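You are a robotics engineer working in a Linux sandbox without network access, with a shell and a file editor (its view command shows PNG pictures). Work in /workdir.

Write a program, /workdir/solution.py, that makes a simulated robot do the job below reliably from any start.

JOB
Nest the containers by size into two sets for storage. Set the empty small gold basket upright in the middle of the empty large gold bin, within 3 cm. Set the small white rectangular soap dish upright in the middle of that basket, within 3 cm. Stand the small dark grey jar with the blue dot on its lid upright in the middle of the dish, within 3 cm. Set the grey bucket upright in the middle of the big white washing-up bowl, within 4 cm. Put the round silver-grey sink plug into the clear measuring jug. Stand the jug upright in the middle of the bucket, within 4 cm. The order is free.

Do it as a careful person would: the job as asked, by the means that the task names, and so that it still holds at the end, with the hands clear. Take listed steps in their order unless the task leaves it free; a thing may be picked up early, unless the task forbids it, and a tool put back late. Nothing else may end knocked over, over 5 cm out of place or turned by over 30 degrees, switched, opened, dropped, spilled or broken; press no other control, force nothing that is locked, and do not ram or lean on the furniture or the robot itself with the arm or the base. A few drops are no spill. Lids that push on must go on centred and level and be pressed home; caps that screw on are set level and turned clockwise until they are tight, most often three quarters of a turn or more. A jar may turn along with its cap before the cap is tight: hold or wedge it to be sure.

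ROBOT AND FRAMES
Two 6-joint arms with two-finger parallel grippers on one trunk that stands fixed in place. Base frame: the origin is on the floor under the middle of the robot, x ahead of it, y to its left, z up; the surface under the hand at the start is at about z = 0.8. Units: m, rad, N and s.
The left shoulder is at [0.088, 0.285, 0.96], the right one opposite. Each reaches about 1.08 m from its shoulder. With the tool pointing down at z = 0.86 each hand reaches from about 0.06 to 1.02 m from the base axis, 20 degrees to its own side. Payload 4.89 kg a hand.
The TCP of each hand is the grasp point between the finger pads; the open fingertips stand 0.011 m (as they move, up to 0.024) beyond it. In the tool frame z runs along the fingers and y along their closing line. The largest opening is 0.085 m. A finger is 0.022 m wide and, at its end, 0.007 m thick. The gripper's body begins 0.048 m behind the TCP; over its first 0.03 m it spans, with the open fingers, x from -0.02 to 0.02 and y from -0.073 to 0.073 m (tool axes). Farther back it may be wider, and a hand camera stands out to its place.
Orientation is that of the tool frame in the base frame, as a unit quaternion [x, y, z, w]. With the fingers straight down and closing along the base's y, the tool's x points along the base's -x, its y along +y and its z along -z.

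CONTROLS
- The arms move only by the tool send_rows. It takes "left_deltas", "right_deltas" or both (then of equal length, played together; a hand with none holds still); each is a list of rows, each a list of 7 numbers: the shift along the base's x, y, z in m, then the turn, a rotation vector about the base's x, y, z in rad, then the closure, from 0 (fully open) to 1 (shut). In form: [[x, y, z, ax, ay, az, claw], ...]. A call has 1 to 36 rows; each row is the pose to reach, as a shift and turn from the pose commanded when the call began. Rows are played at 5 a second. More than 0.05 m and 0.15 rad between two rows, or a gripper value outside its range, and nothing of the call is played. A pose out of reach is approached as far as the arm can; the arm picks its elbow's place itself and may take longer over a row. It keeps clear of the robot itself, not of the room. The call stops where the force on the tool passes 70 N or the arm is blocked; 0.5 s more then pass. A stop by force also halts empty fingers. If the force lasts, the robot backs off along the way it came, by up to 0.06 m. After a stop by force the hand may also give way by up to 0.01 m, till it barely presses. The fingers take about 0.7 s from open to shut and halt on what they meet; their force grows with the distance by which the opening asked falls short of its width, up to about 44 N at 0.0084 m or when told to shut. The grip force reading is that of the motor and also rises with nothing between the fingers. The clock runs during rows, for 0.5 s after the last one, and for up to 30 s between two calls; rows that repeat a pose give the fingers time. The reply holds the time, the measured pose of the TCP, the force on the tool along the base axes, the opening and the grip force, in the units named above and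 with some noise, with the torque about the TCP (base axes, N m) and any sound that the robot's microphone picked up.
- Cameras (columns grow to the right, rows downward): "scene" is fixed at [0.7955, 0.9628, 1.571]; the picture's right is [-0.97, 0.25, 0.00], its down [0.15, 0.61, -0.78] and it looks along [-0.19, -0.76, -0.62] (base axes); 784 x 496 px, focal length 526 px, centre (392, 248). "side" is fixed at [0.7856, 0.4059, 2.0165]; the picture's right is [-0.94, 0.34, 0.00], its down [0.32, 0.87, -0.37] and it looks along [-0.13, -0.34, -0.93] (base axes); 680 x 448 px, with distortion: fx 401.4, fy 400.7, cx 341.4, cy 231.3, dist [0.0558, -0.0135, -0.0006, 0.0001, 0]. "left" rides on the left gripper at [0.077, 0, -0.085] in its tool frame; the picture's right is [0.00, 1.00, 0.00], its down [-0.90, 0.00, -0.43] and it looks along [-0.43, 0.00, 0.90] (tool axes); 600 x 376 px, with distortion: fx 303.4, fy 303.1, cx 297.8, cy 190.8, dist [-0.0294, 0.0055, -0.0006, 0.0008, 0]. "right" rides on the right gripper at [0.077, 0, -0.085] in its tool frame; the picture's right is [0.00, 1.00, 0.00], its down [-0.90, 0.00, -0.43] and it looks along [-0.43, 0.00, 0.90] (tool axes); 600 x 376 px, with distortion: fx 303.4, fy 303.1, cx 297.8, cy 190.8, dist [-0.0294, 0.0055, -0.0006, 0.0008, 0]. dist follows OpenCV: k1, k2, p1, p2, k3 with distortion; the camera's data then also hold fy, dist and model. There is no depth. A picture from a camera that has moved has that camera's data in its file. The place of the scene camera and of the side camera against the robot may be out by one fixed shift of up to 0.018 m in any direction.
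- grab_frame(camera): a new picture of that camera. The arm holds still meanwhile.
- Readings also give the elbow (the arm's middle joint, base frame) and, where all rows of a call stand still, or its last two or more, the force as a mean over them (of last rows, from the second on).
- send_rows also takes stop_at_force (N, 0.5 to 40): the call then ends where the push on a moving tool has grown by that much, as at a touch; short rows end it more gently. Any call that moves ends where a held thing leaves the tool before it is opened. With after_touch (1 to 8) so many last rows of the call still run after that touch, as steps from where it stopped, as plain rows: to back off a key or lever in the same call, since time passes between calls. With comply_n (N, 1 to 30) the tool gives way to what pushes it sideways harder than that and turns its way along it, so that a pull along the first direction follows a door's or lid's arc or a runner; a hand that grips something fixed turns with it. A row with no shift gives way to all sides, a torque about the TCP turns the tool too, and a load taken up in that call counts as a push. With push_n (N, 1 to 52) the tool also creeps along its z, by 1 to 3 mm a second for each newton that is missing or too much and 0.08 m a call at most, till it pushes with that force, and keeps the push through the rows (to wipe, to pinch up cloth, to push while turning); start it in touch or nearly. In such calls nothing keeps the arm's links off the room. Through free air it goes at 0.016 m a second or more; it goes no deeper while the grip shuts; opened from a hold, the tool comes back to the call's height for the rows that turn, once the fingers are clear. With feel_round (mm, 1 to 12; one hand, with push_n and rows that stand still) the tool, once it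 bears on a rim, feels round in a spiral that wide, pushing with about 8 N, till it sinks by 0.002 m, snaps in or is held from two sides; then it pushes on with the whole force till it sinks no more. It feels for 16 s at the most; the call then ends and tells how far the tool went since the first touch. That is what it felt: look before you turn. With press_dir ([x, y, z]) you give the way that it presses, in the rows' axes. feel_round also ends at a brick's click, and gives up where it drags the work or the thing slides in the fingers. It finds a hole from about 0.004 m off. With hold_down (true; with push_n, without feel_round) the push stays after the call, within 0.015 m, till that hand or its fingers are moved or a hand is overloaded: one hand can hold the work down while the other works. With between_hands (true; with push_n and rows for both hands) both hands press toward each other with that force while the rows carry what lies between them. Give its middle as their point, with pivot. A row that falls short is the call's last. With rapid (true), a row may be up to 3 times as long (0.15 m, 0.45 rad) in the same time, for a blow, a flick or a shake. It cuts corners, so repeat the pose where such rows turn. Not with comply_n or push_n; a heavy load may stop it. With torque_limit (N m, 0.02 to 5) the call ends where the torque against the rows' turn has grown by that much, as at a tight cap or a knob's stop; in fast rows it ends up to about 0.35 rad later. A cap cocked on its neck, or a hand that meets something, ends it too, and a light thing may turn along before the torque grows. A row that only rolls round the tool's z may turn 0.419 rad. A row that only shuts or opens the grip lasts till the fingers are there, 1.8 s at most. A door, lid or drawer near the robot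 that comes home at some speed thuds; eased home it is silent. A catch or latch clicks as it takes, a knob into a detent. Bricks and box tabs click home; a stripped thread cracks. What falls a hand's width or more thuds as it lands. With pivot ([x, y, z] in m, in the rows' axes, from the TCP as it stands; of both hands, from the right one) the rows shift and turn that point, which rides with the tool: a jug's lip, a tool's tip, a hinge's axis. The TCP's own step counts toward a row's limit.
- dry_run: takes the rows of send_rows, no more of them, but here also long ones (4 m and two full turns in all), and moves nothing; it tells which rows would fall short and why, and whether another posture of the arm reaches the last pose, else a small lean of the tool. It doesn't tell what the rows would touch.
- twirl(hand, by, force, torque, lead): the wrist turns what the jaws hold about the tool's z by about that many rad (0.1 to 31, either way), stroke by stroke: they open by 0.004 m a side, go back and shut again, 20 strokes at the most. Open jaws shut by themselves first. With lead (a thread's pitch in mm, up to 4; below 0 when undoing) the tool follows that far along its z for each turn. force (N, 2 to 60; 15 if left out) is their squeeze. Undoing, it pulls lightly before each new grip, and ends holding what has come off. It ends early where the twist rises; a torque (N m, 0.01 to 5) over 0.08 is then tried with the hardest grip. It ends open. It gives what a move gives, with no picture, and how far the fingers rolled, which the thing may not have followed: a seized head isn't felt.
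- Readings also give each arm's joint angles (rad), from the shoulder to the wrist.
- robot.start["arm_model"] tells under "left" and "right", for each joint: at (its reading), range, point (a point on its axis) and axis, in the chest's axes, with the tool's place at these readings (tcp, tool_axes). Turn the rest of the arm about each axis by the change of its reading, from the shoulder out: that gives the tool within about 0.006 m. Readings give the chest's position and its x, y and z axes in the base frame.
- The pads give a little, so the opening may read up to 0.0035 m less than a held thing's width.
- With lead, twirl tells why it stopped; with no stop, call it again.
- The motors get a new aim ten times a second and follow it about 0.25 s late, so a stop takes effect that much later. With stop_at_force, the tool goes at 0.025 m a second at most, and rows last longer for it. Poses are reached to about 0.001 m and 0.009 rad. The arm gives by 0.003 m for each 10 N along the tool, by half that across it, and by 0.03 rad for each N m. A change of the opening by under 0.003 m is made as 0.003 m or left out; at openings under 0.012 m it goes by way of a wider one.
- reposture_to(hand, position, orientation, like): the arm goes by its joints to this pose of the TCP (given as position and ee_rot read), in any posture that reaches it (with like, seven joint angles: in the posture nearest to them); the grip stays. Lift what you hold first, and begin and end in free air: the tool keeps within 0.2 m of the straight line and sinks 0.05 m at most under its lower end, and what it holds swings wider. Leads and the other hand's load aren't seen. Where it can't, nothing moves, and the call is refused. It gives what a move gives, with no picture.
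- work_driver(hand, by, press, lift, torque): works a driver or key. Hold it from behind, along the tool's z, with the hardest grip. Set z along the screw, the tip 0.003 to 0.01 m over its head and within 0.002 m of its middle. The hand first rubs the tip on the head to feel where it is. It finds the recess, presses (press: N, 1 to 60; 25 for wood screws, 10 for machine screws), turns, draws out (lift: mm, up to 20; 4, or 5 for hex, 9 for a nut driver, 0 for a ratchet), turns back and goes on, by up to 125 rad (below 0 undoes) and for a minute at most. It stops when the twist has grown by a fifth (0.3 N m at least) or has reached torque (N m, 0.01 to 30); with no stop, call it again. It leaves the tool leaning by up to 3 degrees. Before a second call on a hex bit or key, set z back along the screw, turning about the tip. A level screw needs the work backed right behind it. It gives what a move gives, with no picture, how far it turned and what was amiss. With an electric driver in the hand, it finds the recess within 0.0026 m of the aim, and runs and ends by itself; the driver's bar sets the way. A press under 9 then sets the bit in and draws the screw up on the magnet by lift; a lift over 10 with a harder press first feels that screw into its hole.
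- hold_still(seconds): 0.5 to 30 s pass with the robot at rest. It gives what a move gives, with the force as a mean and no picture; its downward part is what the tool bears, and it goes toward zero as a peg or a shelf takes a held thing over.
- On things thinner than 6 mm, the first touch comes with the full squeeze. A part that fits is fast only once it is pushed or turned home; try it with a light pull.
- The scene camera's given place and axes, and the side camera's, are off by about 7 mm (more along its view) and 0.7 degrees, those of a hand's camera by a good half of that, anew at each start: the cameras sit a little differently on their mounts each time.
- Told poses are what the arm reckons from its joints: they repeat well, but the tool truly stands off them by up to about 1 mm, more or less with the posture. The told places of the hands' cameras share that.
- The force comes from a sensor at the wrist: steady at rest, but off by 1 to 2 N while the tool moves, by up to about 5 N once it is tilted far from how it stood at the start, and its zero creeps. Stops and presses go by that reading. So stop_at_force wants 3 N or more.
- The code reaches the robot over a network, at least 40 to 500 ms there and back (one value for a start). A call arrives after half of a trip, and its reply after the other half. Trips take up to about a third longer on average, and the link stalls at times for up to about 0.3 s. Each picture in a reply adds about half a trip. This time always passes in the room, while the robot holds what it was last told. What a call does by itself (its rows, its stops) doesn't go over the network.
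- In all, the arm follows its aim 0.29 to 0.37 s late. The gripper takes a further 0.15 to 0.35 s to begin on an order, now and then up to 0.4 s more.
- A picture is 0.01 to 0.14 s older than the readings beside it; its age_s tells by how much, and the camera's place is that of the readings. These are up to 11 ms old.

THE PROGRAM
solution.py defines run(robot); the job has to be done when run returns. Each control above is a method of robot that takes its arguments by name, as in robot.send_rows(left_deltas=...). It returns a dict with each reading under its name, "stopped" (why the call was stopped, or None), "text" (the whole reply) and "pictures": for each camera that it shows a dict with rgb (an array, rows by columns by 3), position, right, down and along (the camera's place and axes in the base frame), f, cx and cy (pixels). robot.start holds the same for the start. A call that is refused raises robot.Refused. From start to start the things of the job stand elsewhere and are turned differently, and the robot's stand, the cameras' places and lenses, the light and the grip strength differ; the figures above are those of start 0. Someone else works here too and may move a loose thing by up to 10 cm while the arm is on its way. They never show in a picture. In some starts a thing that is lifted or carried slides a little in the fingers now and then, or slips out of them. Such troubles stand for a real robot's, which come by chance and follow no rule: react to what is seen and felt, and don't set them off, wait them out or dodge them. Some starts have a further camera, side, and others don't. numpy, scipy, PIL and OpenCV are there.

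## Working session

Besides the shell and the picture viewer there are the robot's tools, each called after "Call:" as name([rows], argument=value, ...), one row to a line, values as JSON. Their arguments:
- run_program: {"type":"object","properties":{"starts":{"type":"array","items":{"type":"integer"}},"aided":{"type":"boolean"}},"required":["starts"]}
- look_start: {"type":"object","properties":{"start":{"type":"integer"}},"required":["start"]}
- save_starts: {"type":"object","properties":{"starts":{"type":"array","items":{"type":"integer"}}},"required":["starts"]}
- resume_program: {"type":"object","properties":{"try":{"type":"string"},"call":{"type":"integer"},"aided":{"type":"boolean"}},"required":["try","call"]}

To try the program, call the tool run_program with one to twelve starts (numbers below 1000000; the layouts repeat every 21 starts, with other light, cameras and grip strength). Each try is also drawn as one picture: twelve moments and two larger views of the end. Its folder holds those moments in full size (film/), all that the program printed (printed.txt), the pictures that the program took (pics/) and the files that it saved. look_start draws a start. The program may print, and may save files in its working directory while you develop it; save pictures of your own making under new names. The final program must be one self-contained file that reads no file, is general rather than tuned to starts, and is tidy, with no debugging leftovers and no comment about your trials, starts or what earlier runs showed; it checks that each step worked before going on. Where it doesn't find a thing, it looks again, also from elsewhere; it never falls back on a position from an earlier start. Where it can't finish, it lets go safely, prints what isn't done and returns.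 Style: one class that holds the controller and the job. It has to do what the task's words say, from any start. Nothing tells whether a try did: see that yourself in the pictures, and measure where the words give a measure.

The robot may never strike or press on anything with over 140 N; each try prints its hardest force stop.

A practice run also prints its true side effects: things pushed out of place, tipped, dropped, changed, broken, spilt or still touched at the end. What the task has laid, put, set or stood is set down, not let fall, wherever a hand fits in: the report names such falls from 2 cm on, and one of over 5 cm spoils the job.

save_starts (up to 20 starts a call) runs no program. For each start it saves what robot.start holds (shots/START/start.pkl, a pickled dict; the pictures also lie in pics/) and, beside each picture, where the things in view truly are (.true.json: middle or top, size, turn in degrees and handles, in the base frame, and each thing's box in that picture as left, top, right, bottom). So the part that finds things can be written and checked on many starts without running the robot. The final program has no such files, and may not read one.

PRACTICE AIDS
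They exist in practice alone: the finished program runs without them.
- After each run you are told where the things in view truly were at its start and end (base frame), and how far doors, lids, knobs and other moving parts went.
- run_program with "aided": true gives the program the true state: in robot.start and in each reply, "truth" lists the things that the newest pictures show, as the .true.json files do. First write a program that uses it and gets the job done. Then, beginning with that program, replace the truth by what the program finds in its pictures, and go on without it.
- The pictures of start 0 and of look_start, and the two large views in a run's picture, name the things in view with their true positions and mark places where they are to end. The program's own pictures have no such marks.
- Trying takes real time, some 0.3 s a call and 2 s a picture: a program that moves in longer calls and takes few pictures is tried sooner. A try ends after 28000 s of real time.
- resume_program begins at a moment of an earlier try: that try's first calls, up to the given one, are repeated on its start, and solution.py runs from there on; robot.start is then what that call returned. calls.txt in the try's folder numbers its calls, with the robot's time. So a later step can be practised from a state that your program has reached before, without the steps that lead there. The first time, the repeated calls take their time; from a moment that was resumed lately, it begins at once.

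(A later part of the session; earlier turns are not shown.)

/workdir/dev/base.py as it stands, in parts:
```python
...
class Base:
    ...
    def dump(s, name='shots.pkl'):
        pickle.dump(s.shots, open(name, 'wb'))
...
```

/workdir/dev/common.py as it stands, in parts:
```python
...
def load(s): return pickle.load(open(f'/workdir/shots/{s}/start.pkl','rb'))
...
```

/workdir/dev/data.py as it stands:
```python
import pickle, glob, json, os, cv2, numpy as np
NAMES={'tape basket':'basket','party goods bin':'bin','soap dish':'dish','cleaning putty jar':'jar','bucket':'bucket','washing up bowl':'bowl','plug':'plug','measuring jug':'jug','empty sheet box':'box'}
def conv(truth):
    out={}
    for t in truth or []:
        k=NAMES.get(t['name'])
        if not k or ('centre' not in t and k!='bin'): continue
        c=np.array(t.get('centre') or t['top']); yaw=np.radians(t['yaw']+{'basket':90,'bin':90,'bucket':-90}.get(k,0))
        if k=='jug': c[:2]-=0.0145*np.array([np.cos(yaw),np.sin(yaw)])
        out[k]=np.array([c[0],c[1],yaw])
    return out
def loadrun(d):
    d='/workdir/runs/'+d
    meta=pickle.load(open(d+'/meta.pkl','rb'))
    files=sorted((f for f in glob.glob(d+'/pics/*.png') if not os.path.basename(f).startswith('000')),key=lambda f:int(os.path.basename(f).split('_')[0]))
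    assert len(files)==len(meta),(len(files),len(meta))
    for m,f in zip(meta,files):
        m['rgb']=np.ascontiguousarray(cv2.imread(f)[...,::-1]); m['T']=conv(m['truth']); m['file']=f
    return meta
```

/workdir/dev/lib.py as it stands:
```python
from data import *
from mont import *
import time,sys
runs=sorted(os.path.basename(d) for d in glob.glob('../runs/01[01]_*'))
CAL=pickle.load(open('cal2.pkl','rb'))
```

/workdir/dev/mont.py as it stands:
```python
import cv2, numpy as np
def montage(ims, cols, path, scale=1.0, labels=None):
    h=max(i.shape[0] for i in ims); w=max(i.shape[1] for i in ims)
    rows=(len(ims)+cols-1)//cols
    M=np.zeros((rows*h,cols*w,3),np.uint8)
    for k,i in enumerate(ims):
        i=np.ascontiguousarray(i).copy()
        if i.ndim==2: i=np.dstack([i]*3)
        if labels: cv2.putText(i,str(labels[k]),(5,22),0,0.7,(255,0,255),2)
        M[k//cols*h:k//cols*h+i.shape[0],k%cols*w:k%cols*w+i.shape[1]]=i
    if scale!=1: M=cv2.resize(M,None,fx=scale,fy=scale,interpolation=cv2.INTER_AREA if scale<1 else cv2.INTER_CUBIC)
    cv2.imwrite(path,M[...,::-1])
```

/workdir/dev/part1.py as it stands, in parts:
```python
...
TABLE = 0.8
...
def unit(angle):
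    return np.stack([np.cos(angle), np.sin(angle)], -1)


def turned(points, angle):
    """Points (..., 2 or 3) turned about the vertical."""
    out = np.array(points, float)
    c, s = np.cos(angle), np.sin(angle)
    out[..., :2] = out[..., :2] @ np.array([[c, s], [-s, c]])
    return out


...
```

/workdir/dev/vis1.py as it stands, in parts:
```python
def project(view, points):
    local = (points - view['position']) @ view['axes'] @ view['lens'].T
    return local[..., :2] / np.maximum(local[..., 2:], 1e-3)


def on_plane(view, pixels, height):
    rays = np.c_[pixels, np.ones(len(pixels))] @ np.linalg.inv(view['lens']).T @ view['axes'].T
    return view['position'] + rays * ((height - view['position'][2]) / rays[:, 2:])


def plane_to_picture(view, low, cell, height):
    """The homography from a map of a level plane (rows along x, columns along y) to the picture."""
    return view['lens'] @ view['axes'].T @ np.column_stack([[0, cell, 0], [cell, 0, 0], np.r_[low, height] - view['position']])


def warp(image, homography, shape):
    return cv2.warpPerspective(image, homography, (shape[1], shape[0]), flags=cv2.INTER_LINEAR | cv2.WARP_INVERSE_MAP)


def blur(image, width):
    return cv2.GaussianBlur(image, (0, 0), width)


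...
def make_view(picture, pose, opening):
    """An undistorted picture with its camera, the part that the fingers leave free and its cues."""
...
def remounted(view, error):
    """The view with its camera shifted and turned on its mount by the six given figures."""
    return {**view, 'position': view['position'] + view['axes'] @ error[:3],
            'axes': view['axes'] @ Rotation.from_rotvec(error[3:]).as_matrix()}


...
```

View /workdir/view/m1.png

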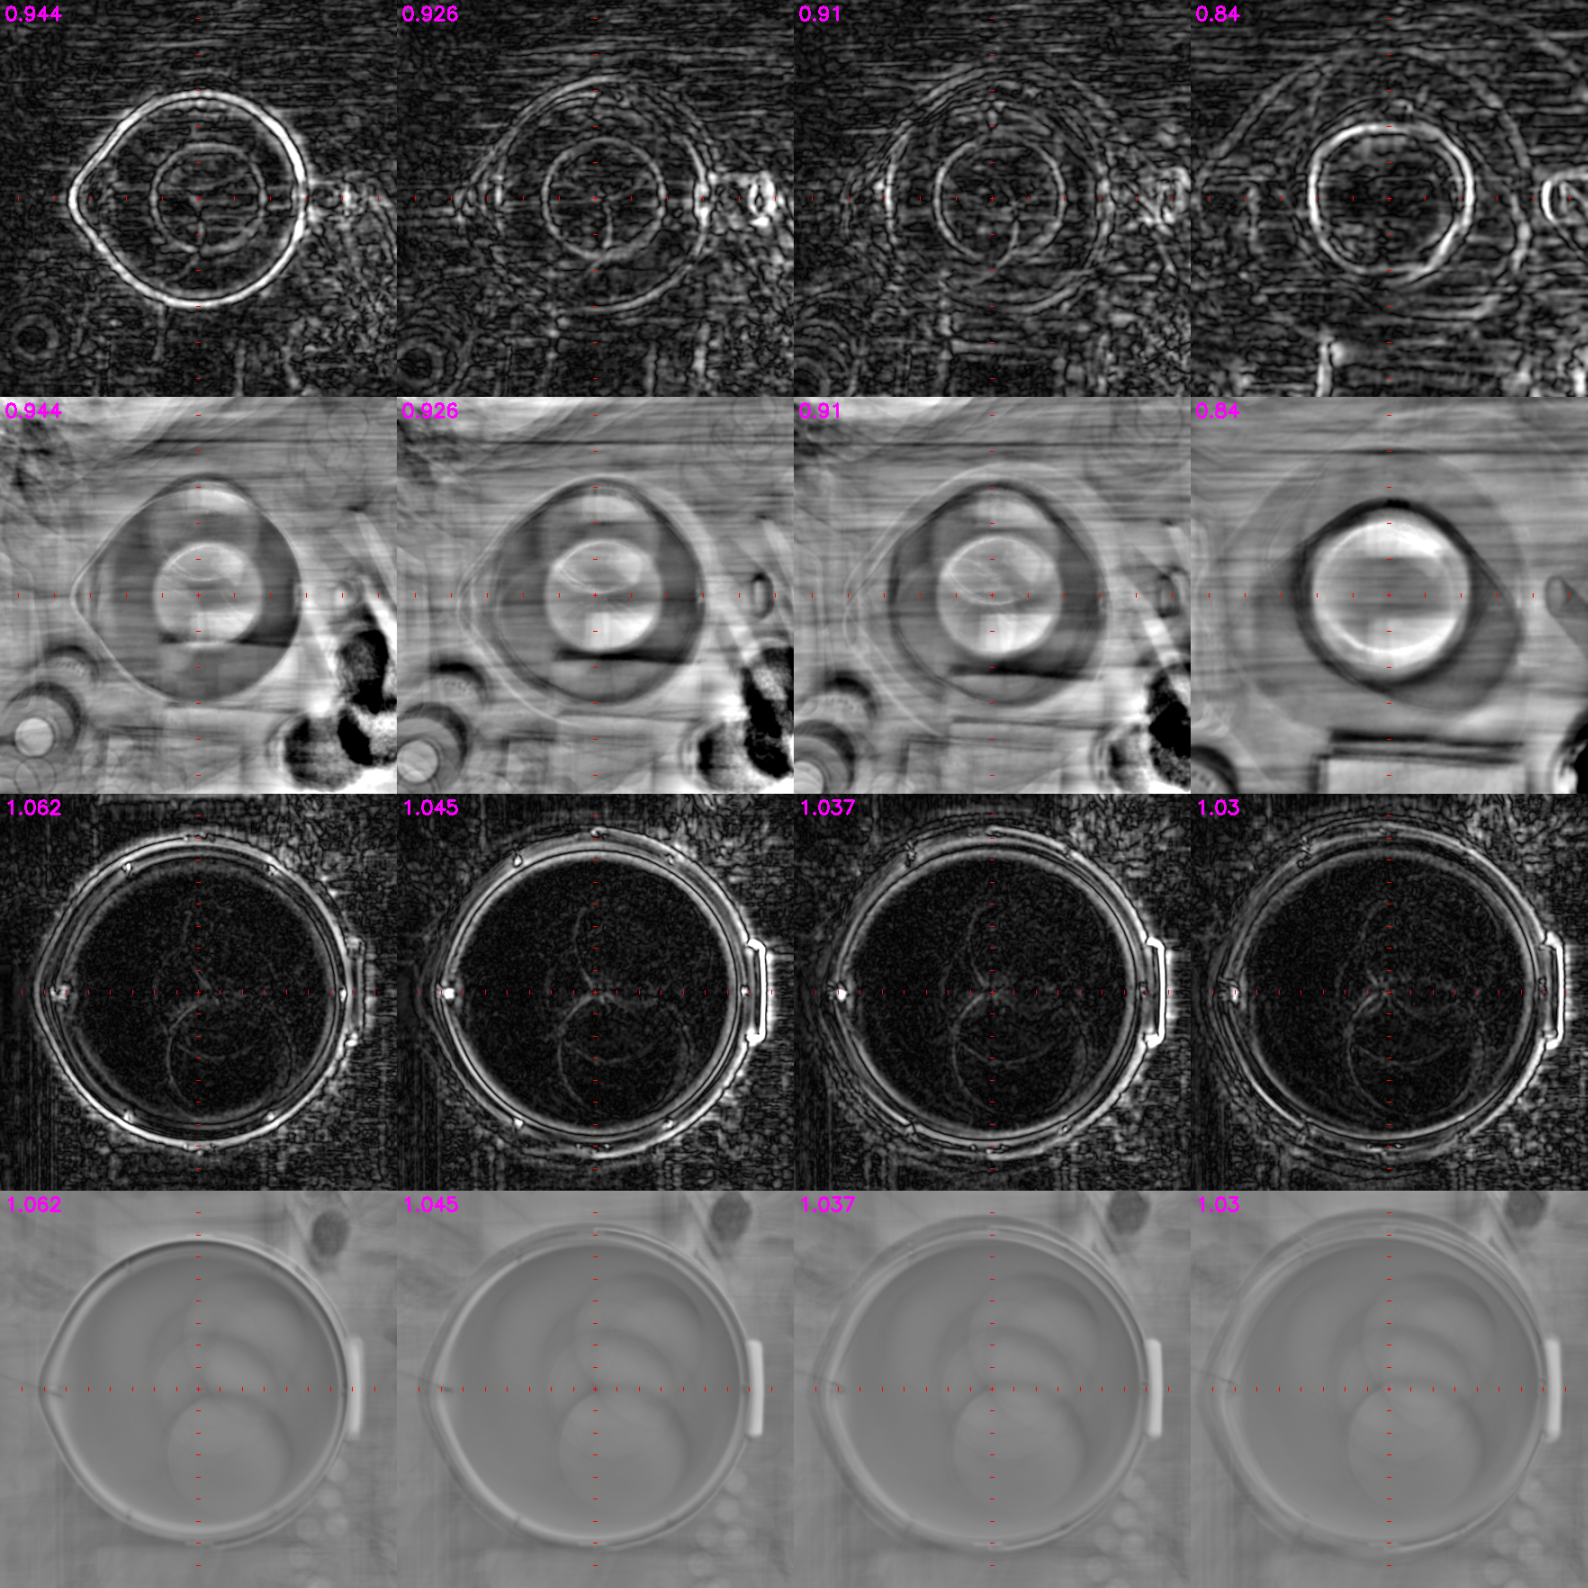

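```bash
cd /workdir/dev; cat > vis2.py <<'E'


def outline(length, width=None, corner=None, spout=0.0, shift=0.0, spacing=0.003):
    """Points round a circle or a rounded rectangle (half sizes), with a spout toward -x, shifted along x."""
    width, corner = width or length, corner or length
    points = []
    for quarter in range(4):
        along, across = (length, width) if quarter % 2 == 0 else (width, length)
        straight = np.arange(corner - across + spacing / 2, across - corner, spacing)
        count = max(3, round(corner * np.pi / 2 / spacing))
        arc = [along - corner, across - corner] + corner * unit((np.arange(count) + 0.5) / count * np.pi / 2)
        points.append(turned(np.r_[np.c_[np.full(len(straight), along), straight], arc], quarter * np.pi / 2))
    points = np.concatenate(points)
    off_spout = np.abs(np.arctan2(points[:, 1], -points[:, 0]))
    return points * (1 + spout / length * np.exp(-(off_spout / 0.34) ** 1.5))[:, None] + [shift, 0]


def cue_direction(cue, points):
    """What a cue reads along an outline that is there."""
    run = np.roll(points, -1, 0) - np.roll(points, 1, 0)
    inward = np.arctan2(run[:, 0], -run[:, 1])
    return np.ones((len(points), 1)) if cue == 'busy' else unit(inward * (2 if cue == 'line' else 1))


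# How each thing looks: (cue, weight, height over its foot, outline). A clear match scores about 1.
LOOKS = {
    'basket': [('line', 0.9, 0.117, outline(0.1215, 0.092, 0.024)), ('cooler', -0.35, 0.116, outline(0.1185, 0.089, 0.021)),
               ('line', 0.7, 0.003, outline(0.1065, 0.0785, 0.012)), ('lighter', 0.4, 0.004, outline(0.106, 0.078, 0.012)),
               ('busy', -0.6, 0.003, outline(0.08, 0.055, 0.02))],
    'bin': [('line', 0.9, 0.157, outline(0.165, 0.14, 0.029)), ('cooler', -0.4, 0.157, outline(0.1635, 0.1385, 0.028)),
            ('line', 0.6, 0.003, outline(0.1395, 0.123, 0.012)), ('lighter', 0.35, 0.004, outline(0.1395, 0.123, 0.012)),
            ('busy', -0.6, 0.003, outline(0.08, 0.07, 0.02))],
    'dish': [('lighter', 0.3, 0.017, outline(0.063, 0.043, 0.012)), ('lighter', -0.3, 0.017, outline(0.0585, 0.0385, 0.008)),
             ('cooler', 0.35, 0.017, outline(0.0635, 0.0435, 0.012)), ('line', 0.6, 0.017, outline(0.063, 0.043, 0.012))],
    'jar': [('line', 0.6, 0.075, outline(0.0285)), ('cooler', 0.2, 0.075, outline(0.029)), ('lighter', 0.2, 0.075, outline(0.013)),
            ('cooler', 0.25, 0.075, outline(0.014)), ('line', 0.4, 0.075, outline(0.0135))],
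    'bowl': [('lighter', 0.35, 0.148, outline(0.179, 0.159, 0.08)), ('cooler', 0.35, 0.148, outline(0.179, 0.159, 0.08)),
             ('line', 0.7, 0.148, outline(0.179, 0.159, 0.08)), ('line', 0.7, 0.148, outline(0.1615, 0.1415, 0.063))],
    'bucket': [('cooler', 0.4, 0.263, outline(0.138, spout=0.008)), ('line', 1.1, 0.262, outline(0.1372, spout=0.008)),
               ('lighter', -0.3, 0.251, outline(0.1292, spout=0.006)), ('line', 0.9, 0.251, outline(0.1292, spout=0.006)),
               ('lighter', 0.35, 0.238, outline(0.009, 0.046, 0.005, shift=0.147))],
    'jug': [('line', 2.0, 0.145, outline(0.0575, spout=0.0125)), ('line', 0.8, 0.003, outline(0.049)),
            ('lighter', 0.2, 0.01, outline(0.047)), ('line', 0.3, 0.126, outline(0.005, 0.011, 0.005, shift=0.093)),
            ('line', 0.3, 0.04, outline(0.006, 0.011, 0.006, shift=0.093))],
    'plug': [('cooler', 0.45, 0.004, outline(0.034)), ('line', 0.7, 0.003, outline(0.034)), ('line', 0.7, 0.011, outline(0.027)),
             ('line', 0.4, 0.021, outline(0.01))]}
TURNS = {'jar': [0], 'plug': [0], 'jug': range(0, 360, 15), 'bucket': range(0, 360, 8),
         'basket': range(0, 180, 5), 'bin': range(0, 180, 5), 'dish': range(0, 180, 6), 'bowl': range(0, 180, 5)}


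def match(kind, views, poses, foot=TABLE):
    """For each view and each pose: how well the thing's outlines show, and the share of them in view."""
    score, seen = np.zeros((2, len(views), len(poses)))
    total = sum(abs(weight) for _, weight, _, _ in LOOKS[kind])
    for cue, weight, height, points in LOOKS[kind]:
        placed = np.array([turned(points, yaw) + [x, y] for x, y, yaw in poses])
        expected = np.array([cue_direction(cue, shape) for shape in placed])
        placed = np.dstack([placed, np.full(placed.shape[:2], foot + height)])
        for number, view in enumerate(views):
            pixels = np.clip(project(view, placed), -1e4, 1e4).astype(np.float32)
            found = cv2.remap(view['cues'][cue], pixels, None, cv2.INTER_LINEAR).reshape(expected.shape)
            score[number] += weight * np.sum(found * expected, 2).mean(1)
            seen[number] += abs(weight) / total * cv2.remap(view['free'], pixels, None, cv2.INTER_NEAREST).mean(1)
    return score, seen


def refine(kind, views, pose, foot=TABLE):
    """The best match near a pose, and its score."""
    spins = (0,) if len(TURNS[kind]) == 1 else (0, -1, 1)
    moves = np.array([[x, y, spin] for x in (0, -1, 1) for y in (0, -1, 1) for spin in spins])
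    step = np.array([0.003, 0.003, np.radians(TURNS[kind][-1] / len(TURNS[kind])) / 2])
    for _ in range(16):
        score, seen = match(kind, views, pose + moves * step, foot)
        best = score.sum(0).argmax()
        pose = pose + moves[best] * step
        if best == 0:
            step /= 2
            if step[0] < 0.0003:
                break
    return pose, score[:, best].sum() / max(seen[:, best].sum(), 0.5 * len(views) ** 0.5)


def search(kind, views, low, high, foot=TABLE, count=4):
    """The likeliest poses of a thing with its middle in a region, with their scores, best first."""
    cell = 0.004
    radius = int(max(np.linalg.norm(points, axis=1).max() for *_, points in LOOKS[kind]) / cell) + 2
    shape = (np.subtract(high, low) / cell).astype(int) + 2 * radius + 1
    corner = np.array(low) - (radius + 0.25) * cell
    fields = []
    for cue, _, height, _ in LOOKS[kind]:
        homographies = [plane_to_picture(view, corner, cell / 2, foot + height) for view in views]
        field = sum(warp(view['cues'][cue], h, 2 * shape) for view, h in zip(views, homographies))
        cover = sum(warp(view['free'], h, 2 * shape) for view, h in zip(views, homographies))
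        field = np.atleast_3d(field) / (cover[..., None] + 0.5)
        fields.append(blur(cv2.resize(field, None, fx=0.5, fy=0.5, interpolation=cv2.INTER_AREA), 0.6))
    yaws = np.radians(TURNS[kind])
    scores = np.zeros((len(yaws), *(shape - 2 * radius)), np.float32)
    for score, yaw in zip(scores, yaws):
        for field, (cue, weight, _, points) in zip(fields, LOOKS[kind]):
            points = turned(points, yaw)
            expected = cue_direction(cue, points) * weight / len(points)
            template = np.zeros((2 * radius + 1, 2 * radius + 1, expected.shape[1]), np.float32)
            np.add.at(template, tuple(np.round(points / cell).astype(int).T + radius), expected)
            score += cv2.matchTemplate(field, template, cv2.TM_CCORR)
    found = []
    for _ in range(count):
        turn, i, j = np.unravel_index(scores.argmax(), scores.shape)
        found.append(refine(kind, views, np.r_[np.array([i, j]) * cell + low, yaws[turn]], foot))
        scores[:, max(i - 4, 0):i + 5, max(j - 4, 0):j + 5] = -np.inf
    return sorted(found, key=lambda entry: -entry[1])
E
cat >> lib.py <<'E'
PERIOD={'jar':0,'plug':0,'jug':2*np.pi,'bucket':2*np.pi}
def err(k,p,t):
    per=PERIOD.get(k,np.pi); a=0 if not per else np.degrees((p[2]-t[2]+per/2)%per-per/2)
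    return np.r_[(p[:2]-t[:2])*1000,a]
E
cat > t8.py <<'E'
exec(open('part1.py').read()+open('vis1.py').read()+open('vis2.py').read()+open('lib.py').read())
cv2.setNumThreads(1)
R={k:[] for k in LOOKS}
for r in runs[int(sys.argv[1])::2]:
    M=loadrun(r); V=[remounted(make_view(m,m['pose'],m['opening']),CAL[r,m['cam']]) for m in M]
    S=[v for v,m in zip(V,M) if m['tag']=='survey']; T={}
    for m in M[::-1]: T.update(m['T'])
    for k in LOOKS:
        t=time.time(); f=search(k,S,(0.25,-0.72),(1.15,0.68),count=5); t=time.time()-t
        e=err(k,f[0][0],T[k]); other=[x for x in f if np.linalg.norm(x[0][:2]-T[k][:2])>0.03]
        C=[(v,m) for v,m in zip(V,M) if NAMES.get(m['tag'])==k]; c=C[-1][1]['T'][k]
        g=search(k,[v for v,m in C],c[:2]-0.13,c[:2]+0.13,count=3); e2=err(k,g[0][0],c); o2=[x for x in g if np.linalg.norm(x[0][:2]-c[:2])>0.03]
        sc,se=match(k,[v for v,m in C],[g[0][0]])
        R[k].append(np.r_[e,f[0][1],other[0][1] if other else 0,e2,g[0][1],o2[0][1] if o2 else 0,(sc/se).min(),t])
        if np.abs(e[:2]).max()>5 or abs(e[2])>8 or np.abs(e2[:2]).max()>3 or abs(e2[2])>5: print(r,k,np.round(R[k][-1],2),np.round(f[0][0],3),flush=True)
pickle.dump(R,open(f'R{sys.argv[1]}.pkl','wb'))
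E
cat > t8s.py <<'E'
import pickle,numpy as np
np.set_printoptions(suppress=True,linewidth=200,precision=2)
A,B=[pickle.load(open(f'R{i}.pkl','rb')) for i in (0,1)]
for k in A:
    a=np.array(A[k]+B[k])
    print(k,'survey err mean',a[:,:3].mean(0),'max',abs(a[:,:3]).max(0),'score min %.2f other max %.2f'%(a[:,3].min(),a[:,4].max()),'| close mean',a[:,5:8].mean(0),'max',abs(a[:,5:8]).max(0),'min %.2f other %.2f single %.2f  t %.1f'%(a[:,8].min(),a[:,9].max(),a[:,10].min(),a[:,11].mean()))
E
(python t8.py 0 & python t8.py 1; wait); python t8s.py
```

```text
011_start44 bucket [ 1.380e+00 -1.200e-01  9.416e+01  6.900e-01  1.600e-01 -1.200e-01
 -8.800e-01 -7.000e-02  1.090e+00  0.000e+00  1.030e+00  4.050e+00] [ 0.942 -0.125  0.02 ]
011_start48 bucket [  3.38   0.63 -67.22   0.72   0.2    1.25   0.12  -0.91   1.09   0.
   1.05   4.46] [ 0.934 -0.176  0.45 ]
011_start52 basket [ -0.63   0.38   0.3    0.76   0.33 -29.63 -31.13   7.     0.71   0.71
  -0.11   2.72] [0.342 0.428 0.005]
011_start53 bucket [  1.62  -0.37 103.98   0.74   0.     0.5   -0.5    0.47   1.09   0.
   1.05   3.96] [ 0.938 -0.136  0.296]
011_start55 bucket [  1.25   1.38 107.8    0.76   0.    -0.12   1.25 -85.     0.98   0.24
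   0.88   4.02] [ 0.93  -0.182  0.293]
basket survey err mean [-0.01  0.03  0.04] max [0.88 2.12 0.3 ] score min 0.76 other max 0.48 | close mean [-2.41 -1.78  0.35] max [29.63 31.13  7.  ] min 0.71 other 0.71 single -0.11  t 3.1
bin survey err mean [-0.07  0.11 -0.43] max [2.   1.88 0.52] score min 0.63 other max 0.47 | close mean [-0.22 -0.22 -0.3 ] max [0.88 2.   0.52] min 1.14 other 0.66 single 1.06  t 3.9
dish survey err mean [-0.3   1.09  0.03] max [1.25 2.5  0.36] score min 0.96 other max 0.45 | close mean [-0.05  0.79  0.  ] max [0.88 2.37 0.  ] min 1.08 other 0.00 single 1.06  t 2.4
jar survey err mean [0.02 0.1  0.  ] max [0.75 1.13 0.  ] score min 1.02 other max 0.42 | close mean [-0.15  0.74  0.  ] max [0.88 2.   0.  ] min 1.05 other 0.34 single 0.99  t 0.8
bowl survey err mean [0.21 0.5  0.14] max [1.12 1.75 0.52] score min 1.01 other max 0.40 | close mean [0.14 0.41 0.09] max [1.25 2.   0.52] min 1.12 other 0.00 single 1.09  t 3.8
bucket survey err mean [ 0.78 -0.57 16.45] max [  3.38   2.5  107.8 ] score min 0.69 other max 0.41 | close mean [ 0.04 -0.21 -7.09] max [ 2.    2.38 85.  ] min 0.98 other 0.29 single 0.88  t 4.2
jug survey err mean [ 0.21 -0.1  -0.06] max [1.54 0.87 1.39] score min 0.78 other max 0.44 | close mean [0.13 0.37 0.13] max [1.62 1.63 0.9 ] min 1.05 other 0.30 single 0.80  t 2.5
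plug survey err mean [0.44 1.05 0.  ] max [2.5  3.25 0.  ] score min 0.93 other max 0.47 | close mean [-0.03  0.68  0.  ] max [1.25 2.75 0.  ] min 1.02 other 0.25 single 0.94  t 0.7
```

```bash
cd /workdir/dev; python - <<'E'
s=open('vis2.py').read()
a=s.index('def refine('); b=s.index('def search(')
s=s[:a]+'''def refine(kind, views, pose, foot=TABLE):
    """The best match near a pose, and its score."""
    yaws = np.radians(TURNS[kind])
    moves = np.array([[x, y, spin] for x in (0, -1, 1) for y in (0, -1, 1) for spin in (0, -1, 1)[:len(yaws)]])
    step = np.array([0.003, 0.003, yaws[-1] / len(yaws) / 2])
    for _ in range(20):
        poses = pose + moves * step
        if 0.001 < step[0] < 0.002:
            poses = np.r_[poses, pose + np.outer(yaws[1:], [0, 0, 1])]
        score, seen = match(kind, views, poses, foot)
        best = score.sum(0).argmax()
        pose = poses[best]
        if best == 0:
            step /= 2
            if step[0] < 0.0003:
                break
    return pose, score[:, best].sum() / max(seen[:, best].sum(), 0.5 * len(views) ** 0.5)


'''+s[b:]
open('vis2.py','w').write(s)
E
cat > vis3.py <<'E'


def raised_points(views):
    """Points that stand over the table, by a sweep of level planes through the first view."""
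    first, shape = views[0], views[0]['tone'].shape
    grain = [np.clip(blur(view['tone'], 0.9) - blur(view['tone'], 4), -0.12, 0.12) * view['free'] for view in views]

    def mean(image):
        return cv2.blur(image, (11, 11))

    eye = first['position'][2]
    heights = eye - 1 / np.linspace(1 / (eye - TABLE + 0.015), 1 / max(eye - TABLE - 0.22, 0.13), 130)
    power = mean(grain[0] ** 2) + 0.006 ** 2
    best, level, flat = np.zeros((3, *shape), np.float32)
    for height in heights:
        back = np.linalg.inv(plane_to_picture(first, (0, 0), 1, height))
        others = [warp(image, plane_to_picture(view, (0, 0), 1, height) @ back, shape) for view, image in zip(views[1:], grain[1:])]
        alike = np.min([mean(grain[0] * other) / np.sqrt(power * (mean(other ** 2) + 0.006 ** 2)) for other in others], 0)
        level[alike > best] = height
        best = np.maximum(best, alike)
        if height < TABLE + 0.025:
            flat = best
    sure = (best > 0.62) & (best > flat + 0.2) & (np.abs(level - cv2.medianBlur(level, 5)) < 0.004)
    sure = cv2.blur(sure.astype(np.float32), (7, 7)) * sure > 0.6
    rows, columns = np.nonzero(sure)
    points = on_plane(first, np.c_[columns, rows], level[rows, columns][:, None])
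    cells, counts = np.unique(np.round(points / 0.008), axis=0, return_counts=True)
    return cells[counts > 20] * 0.008
E
cat > t9.py <<'E'
exec(open('part1.py').read()+open('vis1.py').read()+open('vis2.py').read()+open('vis3.py').read()+open('lib.py').read())
ims=[];lab=[]
tag=sys.argv[1]
for r in runs:
    M=[m for m in loadrun(r) if NAMES.get(m['tag'])==tag]; V=[remounted(make_view(m,m['pose'],m['opening']),CAL[r,m['cam']]) for m in M]; c=M[0]['T'][tag]
    t=time.time(); P=raised_points(V); t=time.time()-t
    im=warp(M[0]['rgb'],plane_to_picture(V[0],c[:2]-0.18,0.001,0.9),(360,360))
    for p in P[np.argsort(P[:,2])]:
        col=cv2.applyColorMap(np.uint8([[np.clip((p[2]-0.82)/0.18*255,0,255)]]),cv2.COLORMAP_JET)[0,0,::-1]
        cv2.circle(im,(int((p[1]-c[1]+0.18)*1000),int((p[0]-c[0]+0.18)*1000)),2,tuple(int(x) for x in col),-1)
    cv2.circle(im,(180,180),65,(255,255,255),1)
    ims.append(im); lab.append(r[9:]+' '+str(len(P)))
print(t)
montage(ims,5,'../view/m1.png',1,lab)
E
python t9.py plug
```

```text
0.7000913619995117
```

View /workdir/view/m1.png

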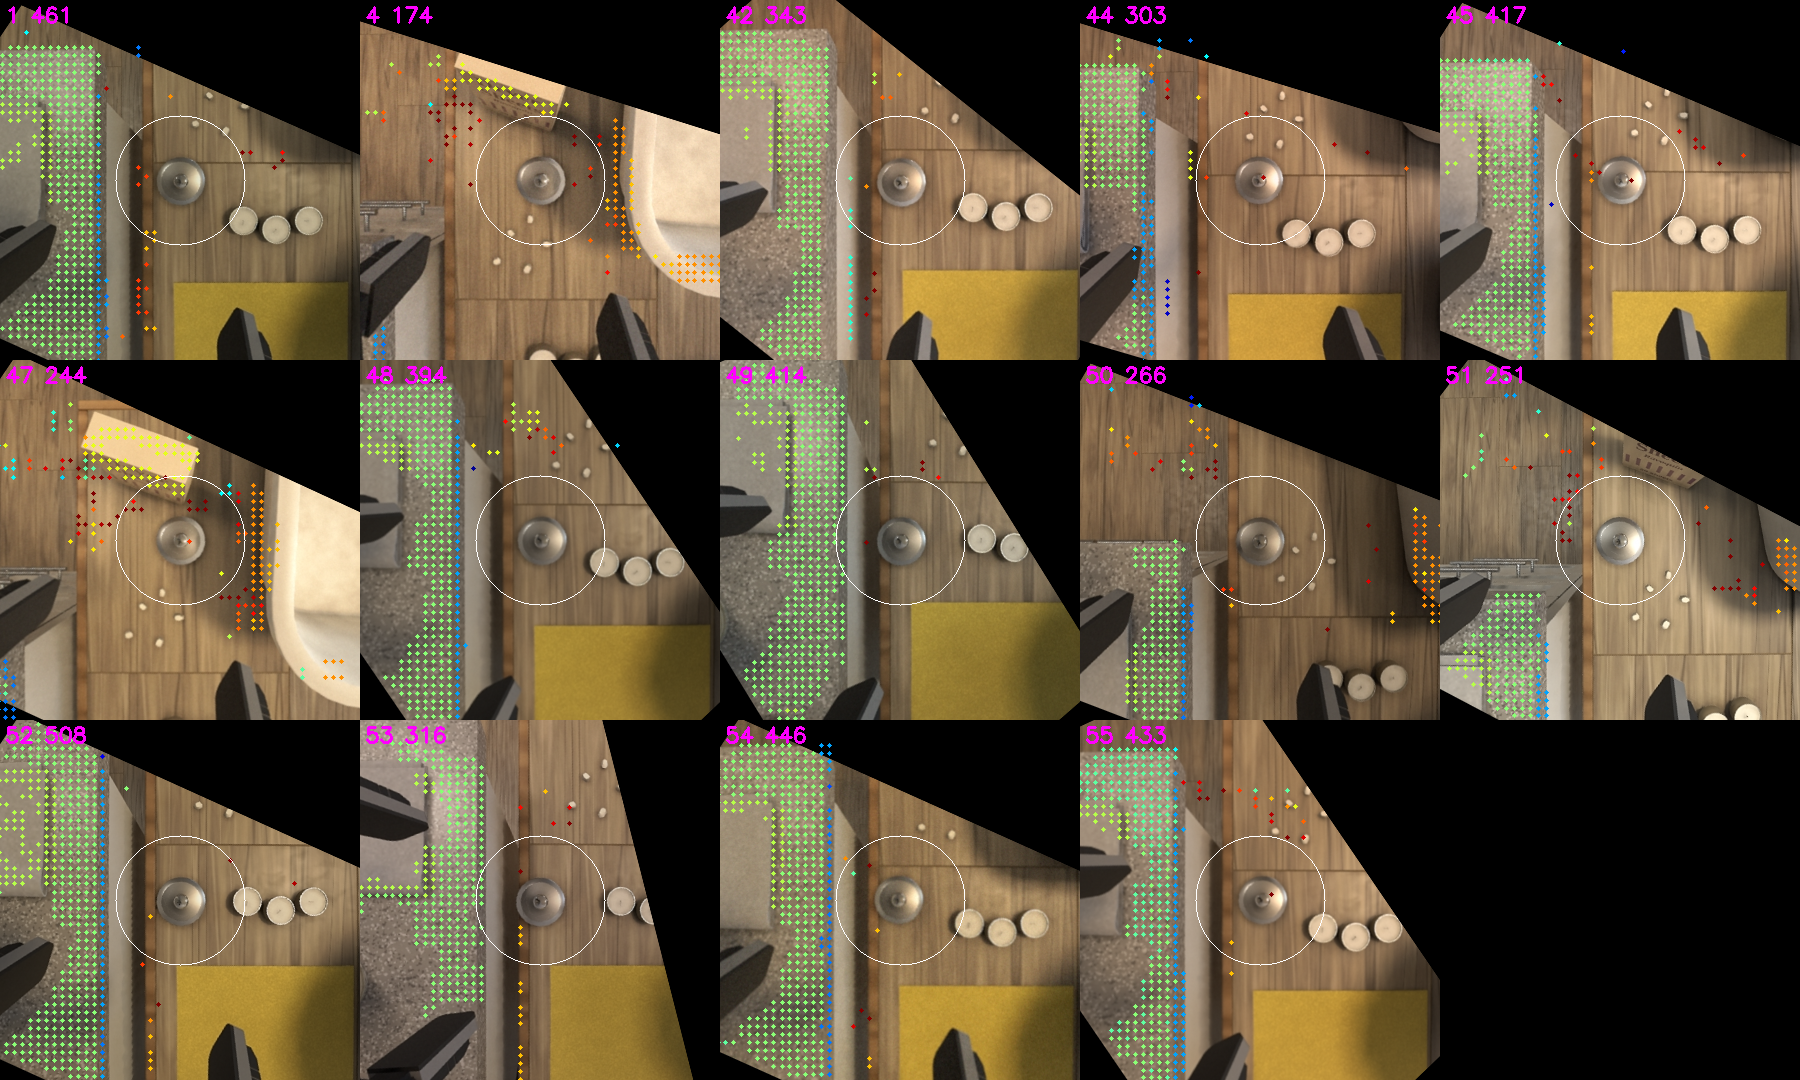

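```bash
cd /workdir/dev; cat > vis3.py <<'E'


def raised_points(views):
    """Points that stand over the table, by a sweep of level planes through the first view."""
    shape = views[0]['tone'].shape
    grain = [np.clip(blur(view['tone'], 0.9) - blur(view['tone'], 4), -0.12, 0.12) * view['free'] for view in views]

    def likeness(number, height):
        back = np.linalg.inv(plane_to_picture(views[number], (0, 0), 1, height))
        own = grain[number]
        for view, image in zip(views, grain):
            if image is not own:
                other = warp(image, plane_to_picture(view, (0, 0), 1, height) @ back, shape)
                both, first, second = (cv2.blur(product, (11, 11)) for product in (own * other, own * own, other * other))
                yield both / np.sqrt((first + 0.005 ** 2) * (second + 0.005 ** 2))

    eye = views[0]['position'][2]
    best, level = np.zeros((2, *shape), np.float32)
    for height in eye - 1 / np.linspace(1 / (eye - TABLE + 0.01), 1 / max(eye - TABLE - 0.2, 0.14), 100):
        alike = np.min(list(likeness(0, height)), 0)
        level[alike > best] = height
        best = np.maximum(best, alike)
    sure = (best > 0.62) & (level > TABLE + 0.025) & (np.abs(level - cv2.medianBlur(level, 5)) < 0.004)
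    rows, columns = np.nonzero(cv2.blur(sure.astype(np.float32), (7, 7)) * sure > 0.6)
    points = on_plane(views[0], np.c_[columns, rows], level[rows, columns][:, None])
    for number, view in enumerate(views):
        # Nothing stands where a view sees through to the table or the floor.
        seen_through = np.max([alike for height in (0, TABLE, TABLE + 0.004) for alike in likeness(number, height)], 0) > 0.55
        seen_through = cv2.morphologyEx(seen_through.astype(np.uint8), cv2.MORPH_OPEN, np.ones((7, 7)))
        columns, rows = np.clip(project(view, points), 0, np.subtract(shape[::-1], 1)).astype(int).T
        points = points[seen_through[rows, columns] == 0]
    cells, counts = np.unique(np.round(points / 0.008), axis=0, return_counts=True)
    cells = cells[counts * (eye - cells[:, 2] * 0.008) ** 2 > 1] * 0.008
    return cells[np.sum(np.linalg.norm(cells - cells[:, None], axis=2) < 0.018, 1) > 4]
E
python t9.py plug
```

```text
0.6782948970794678
```

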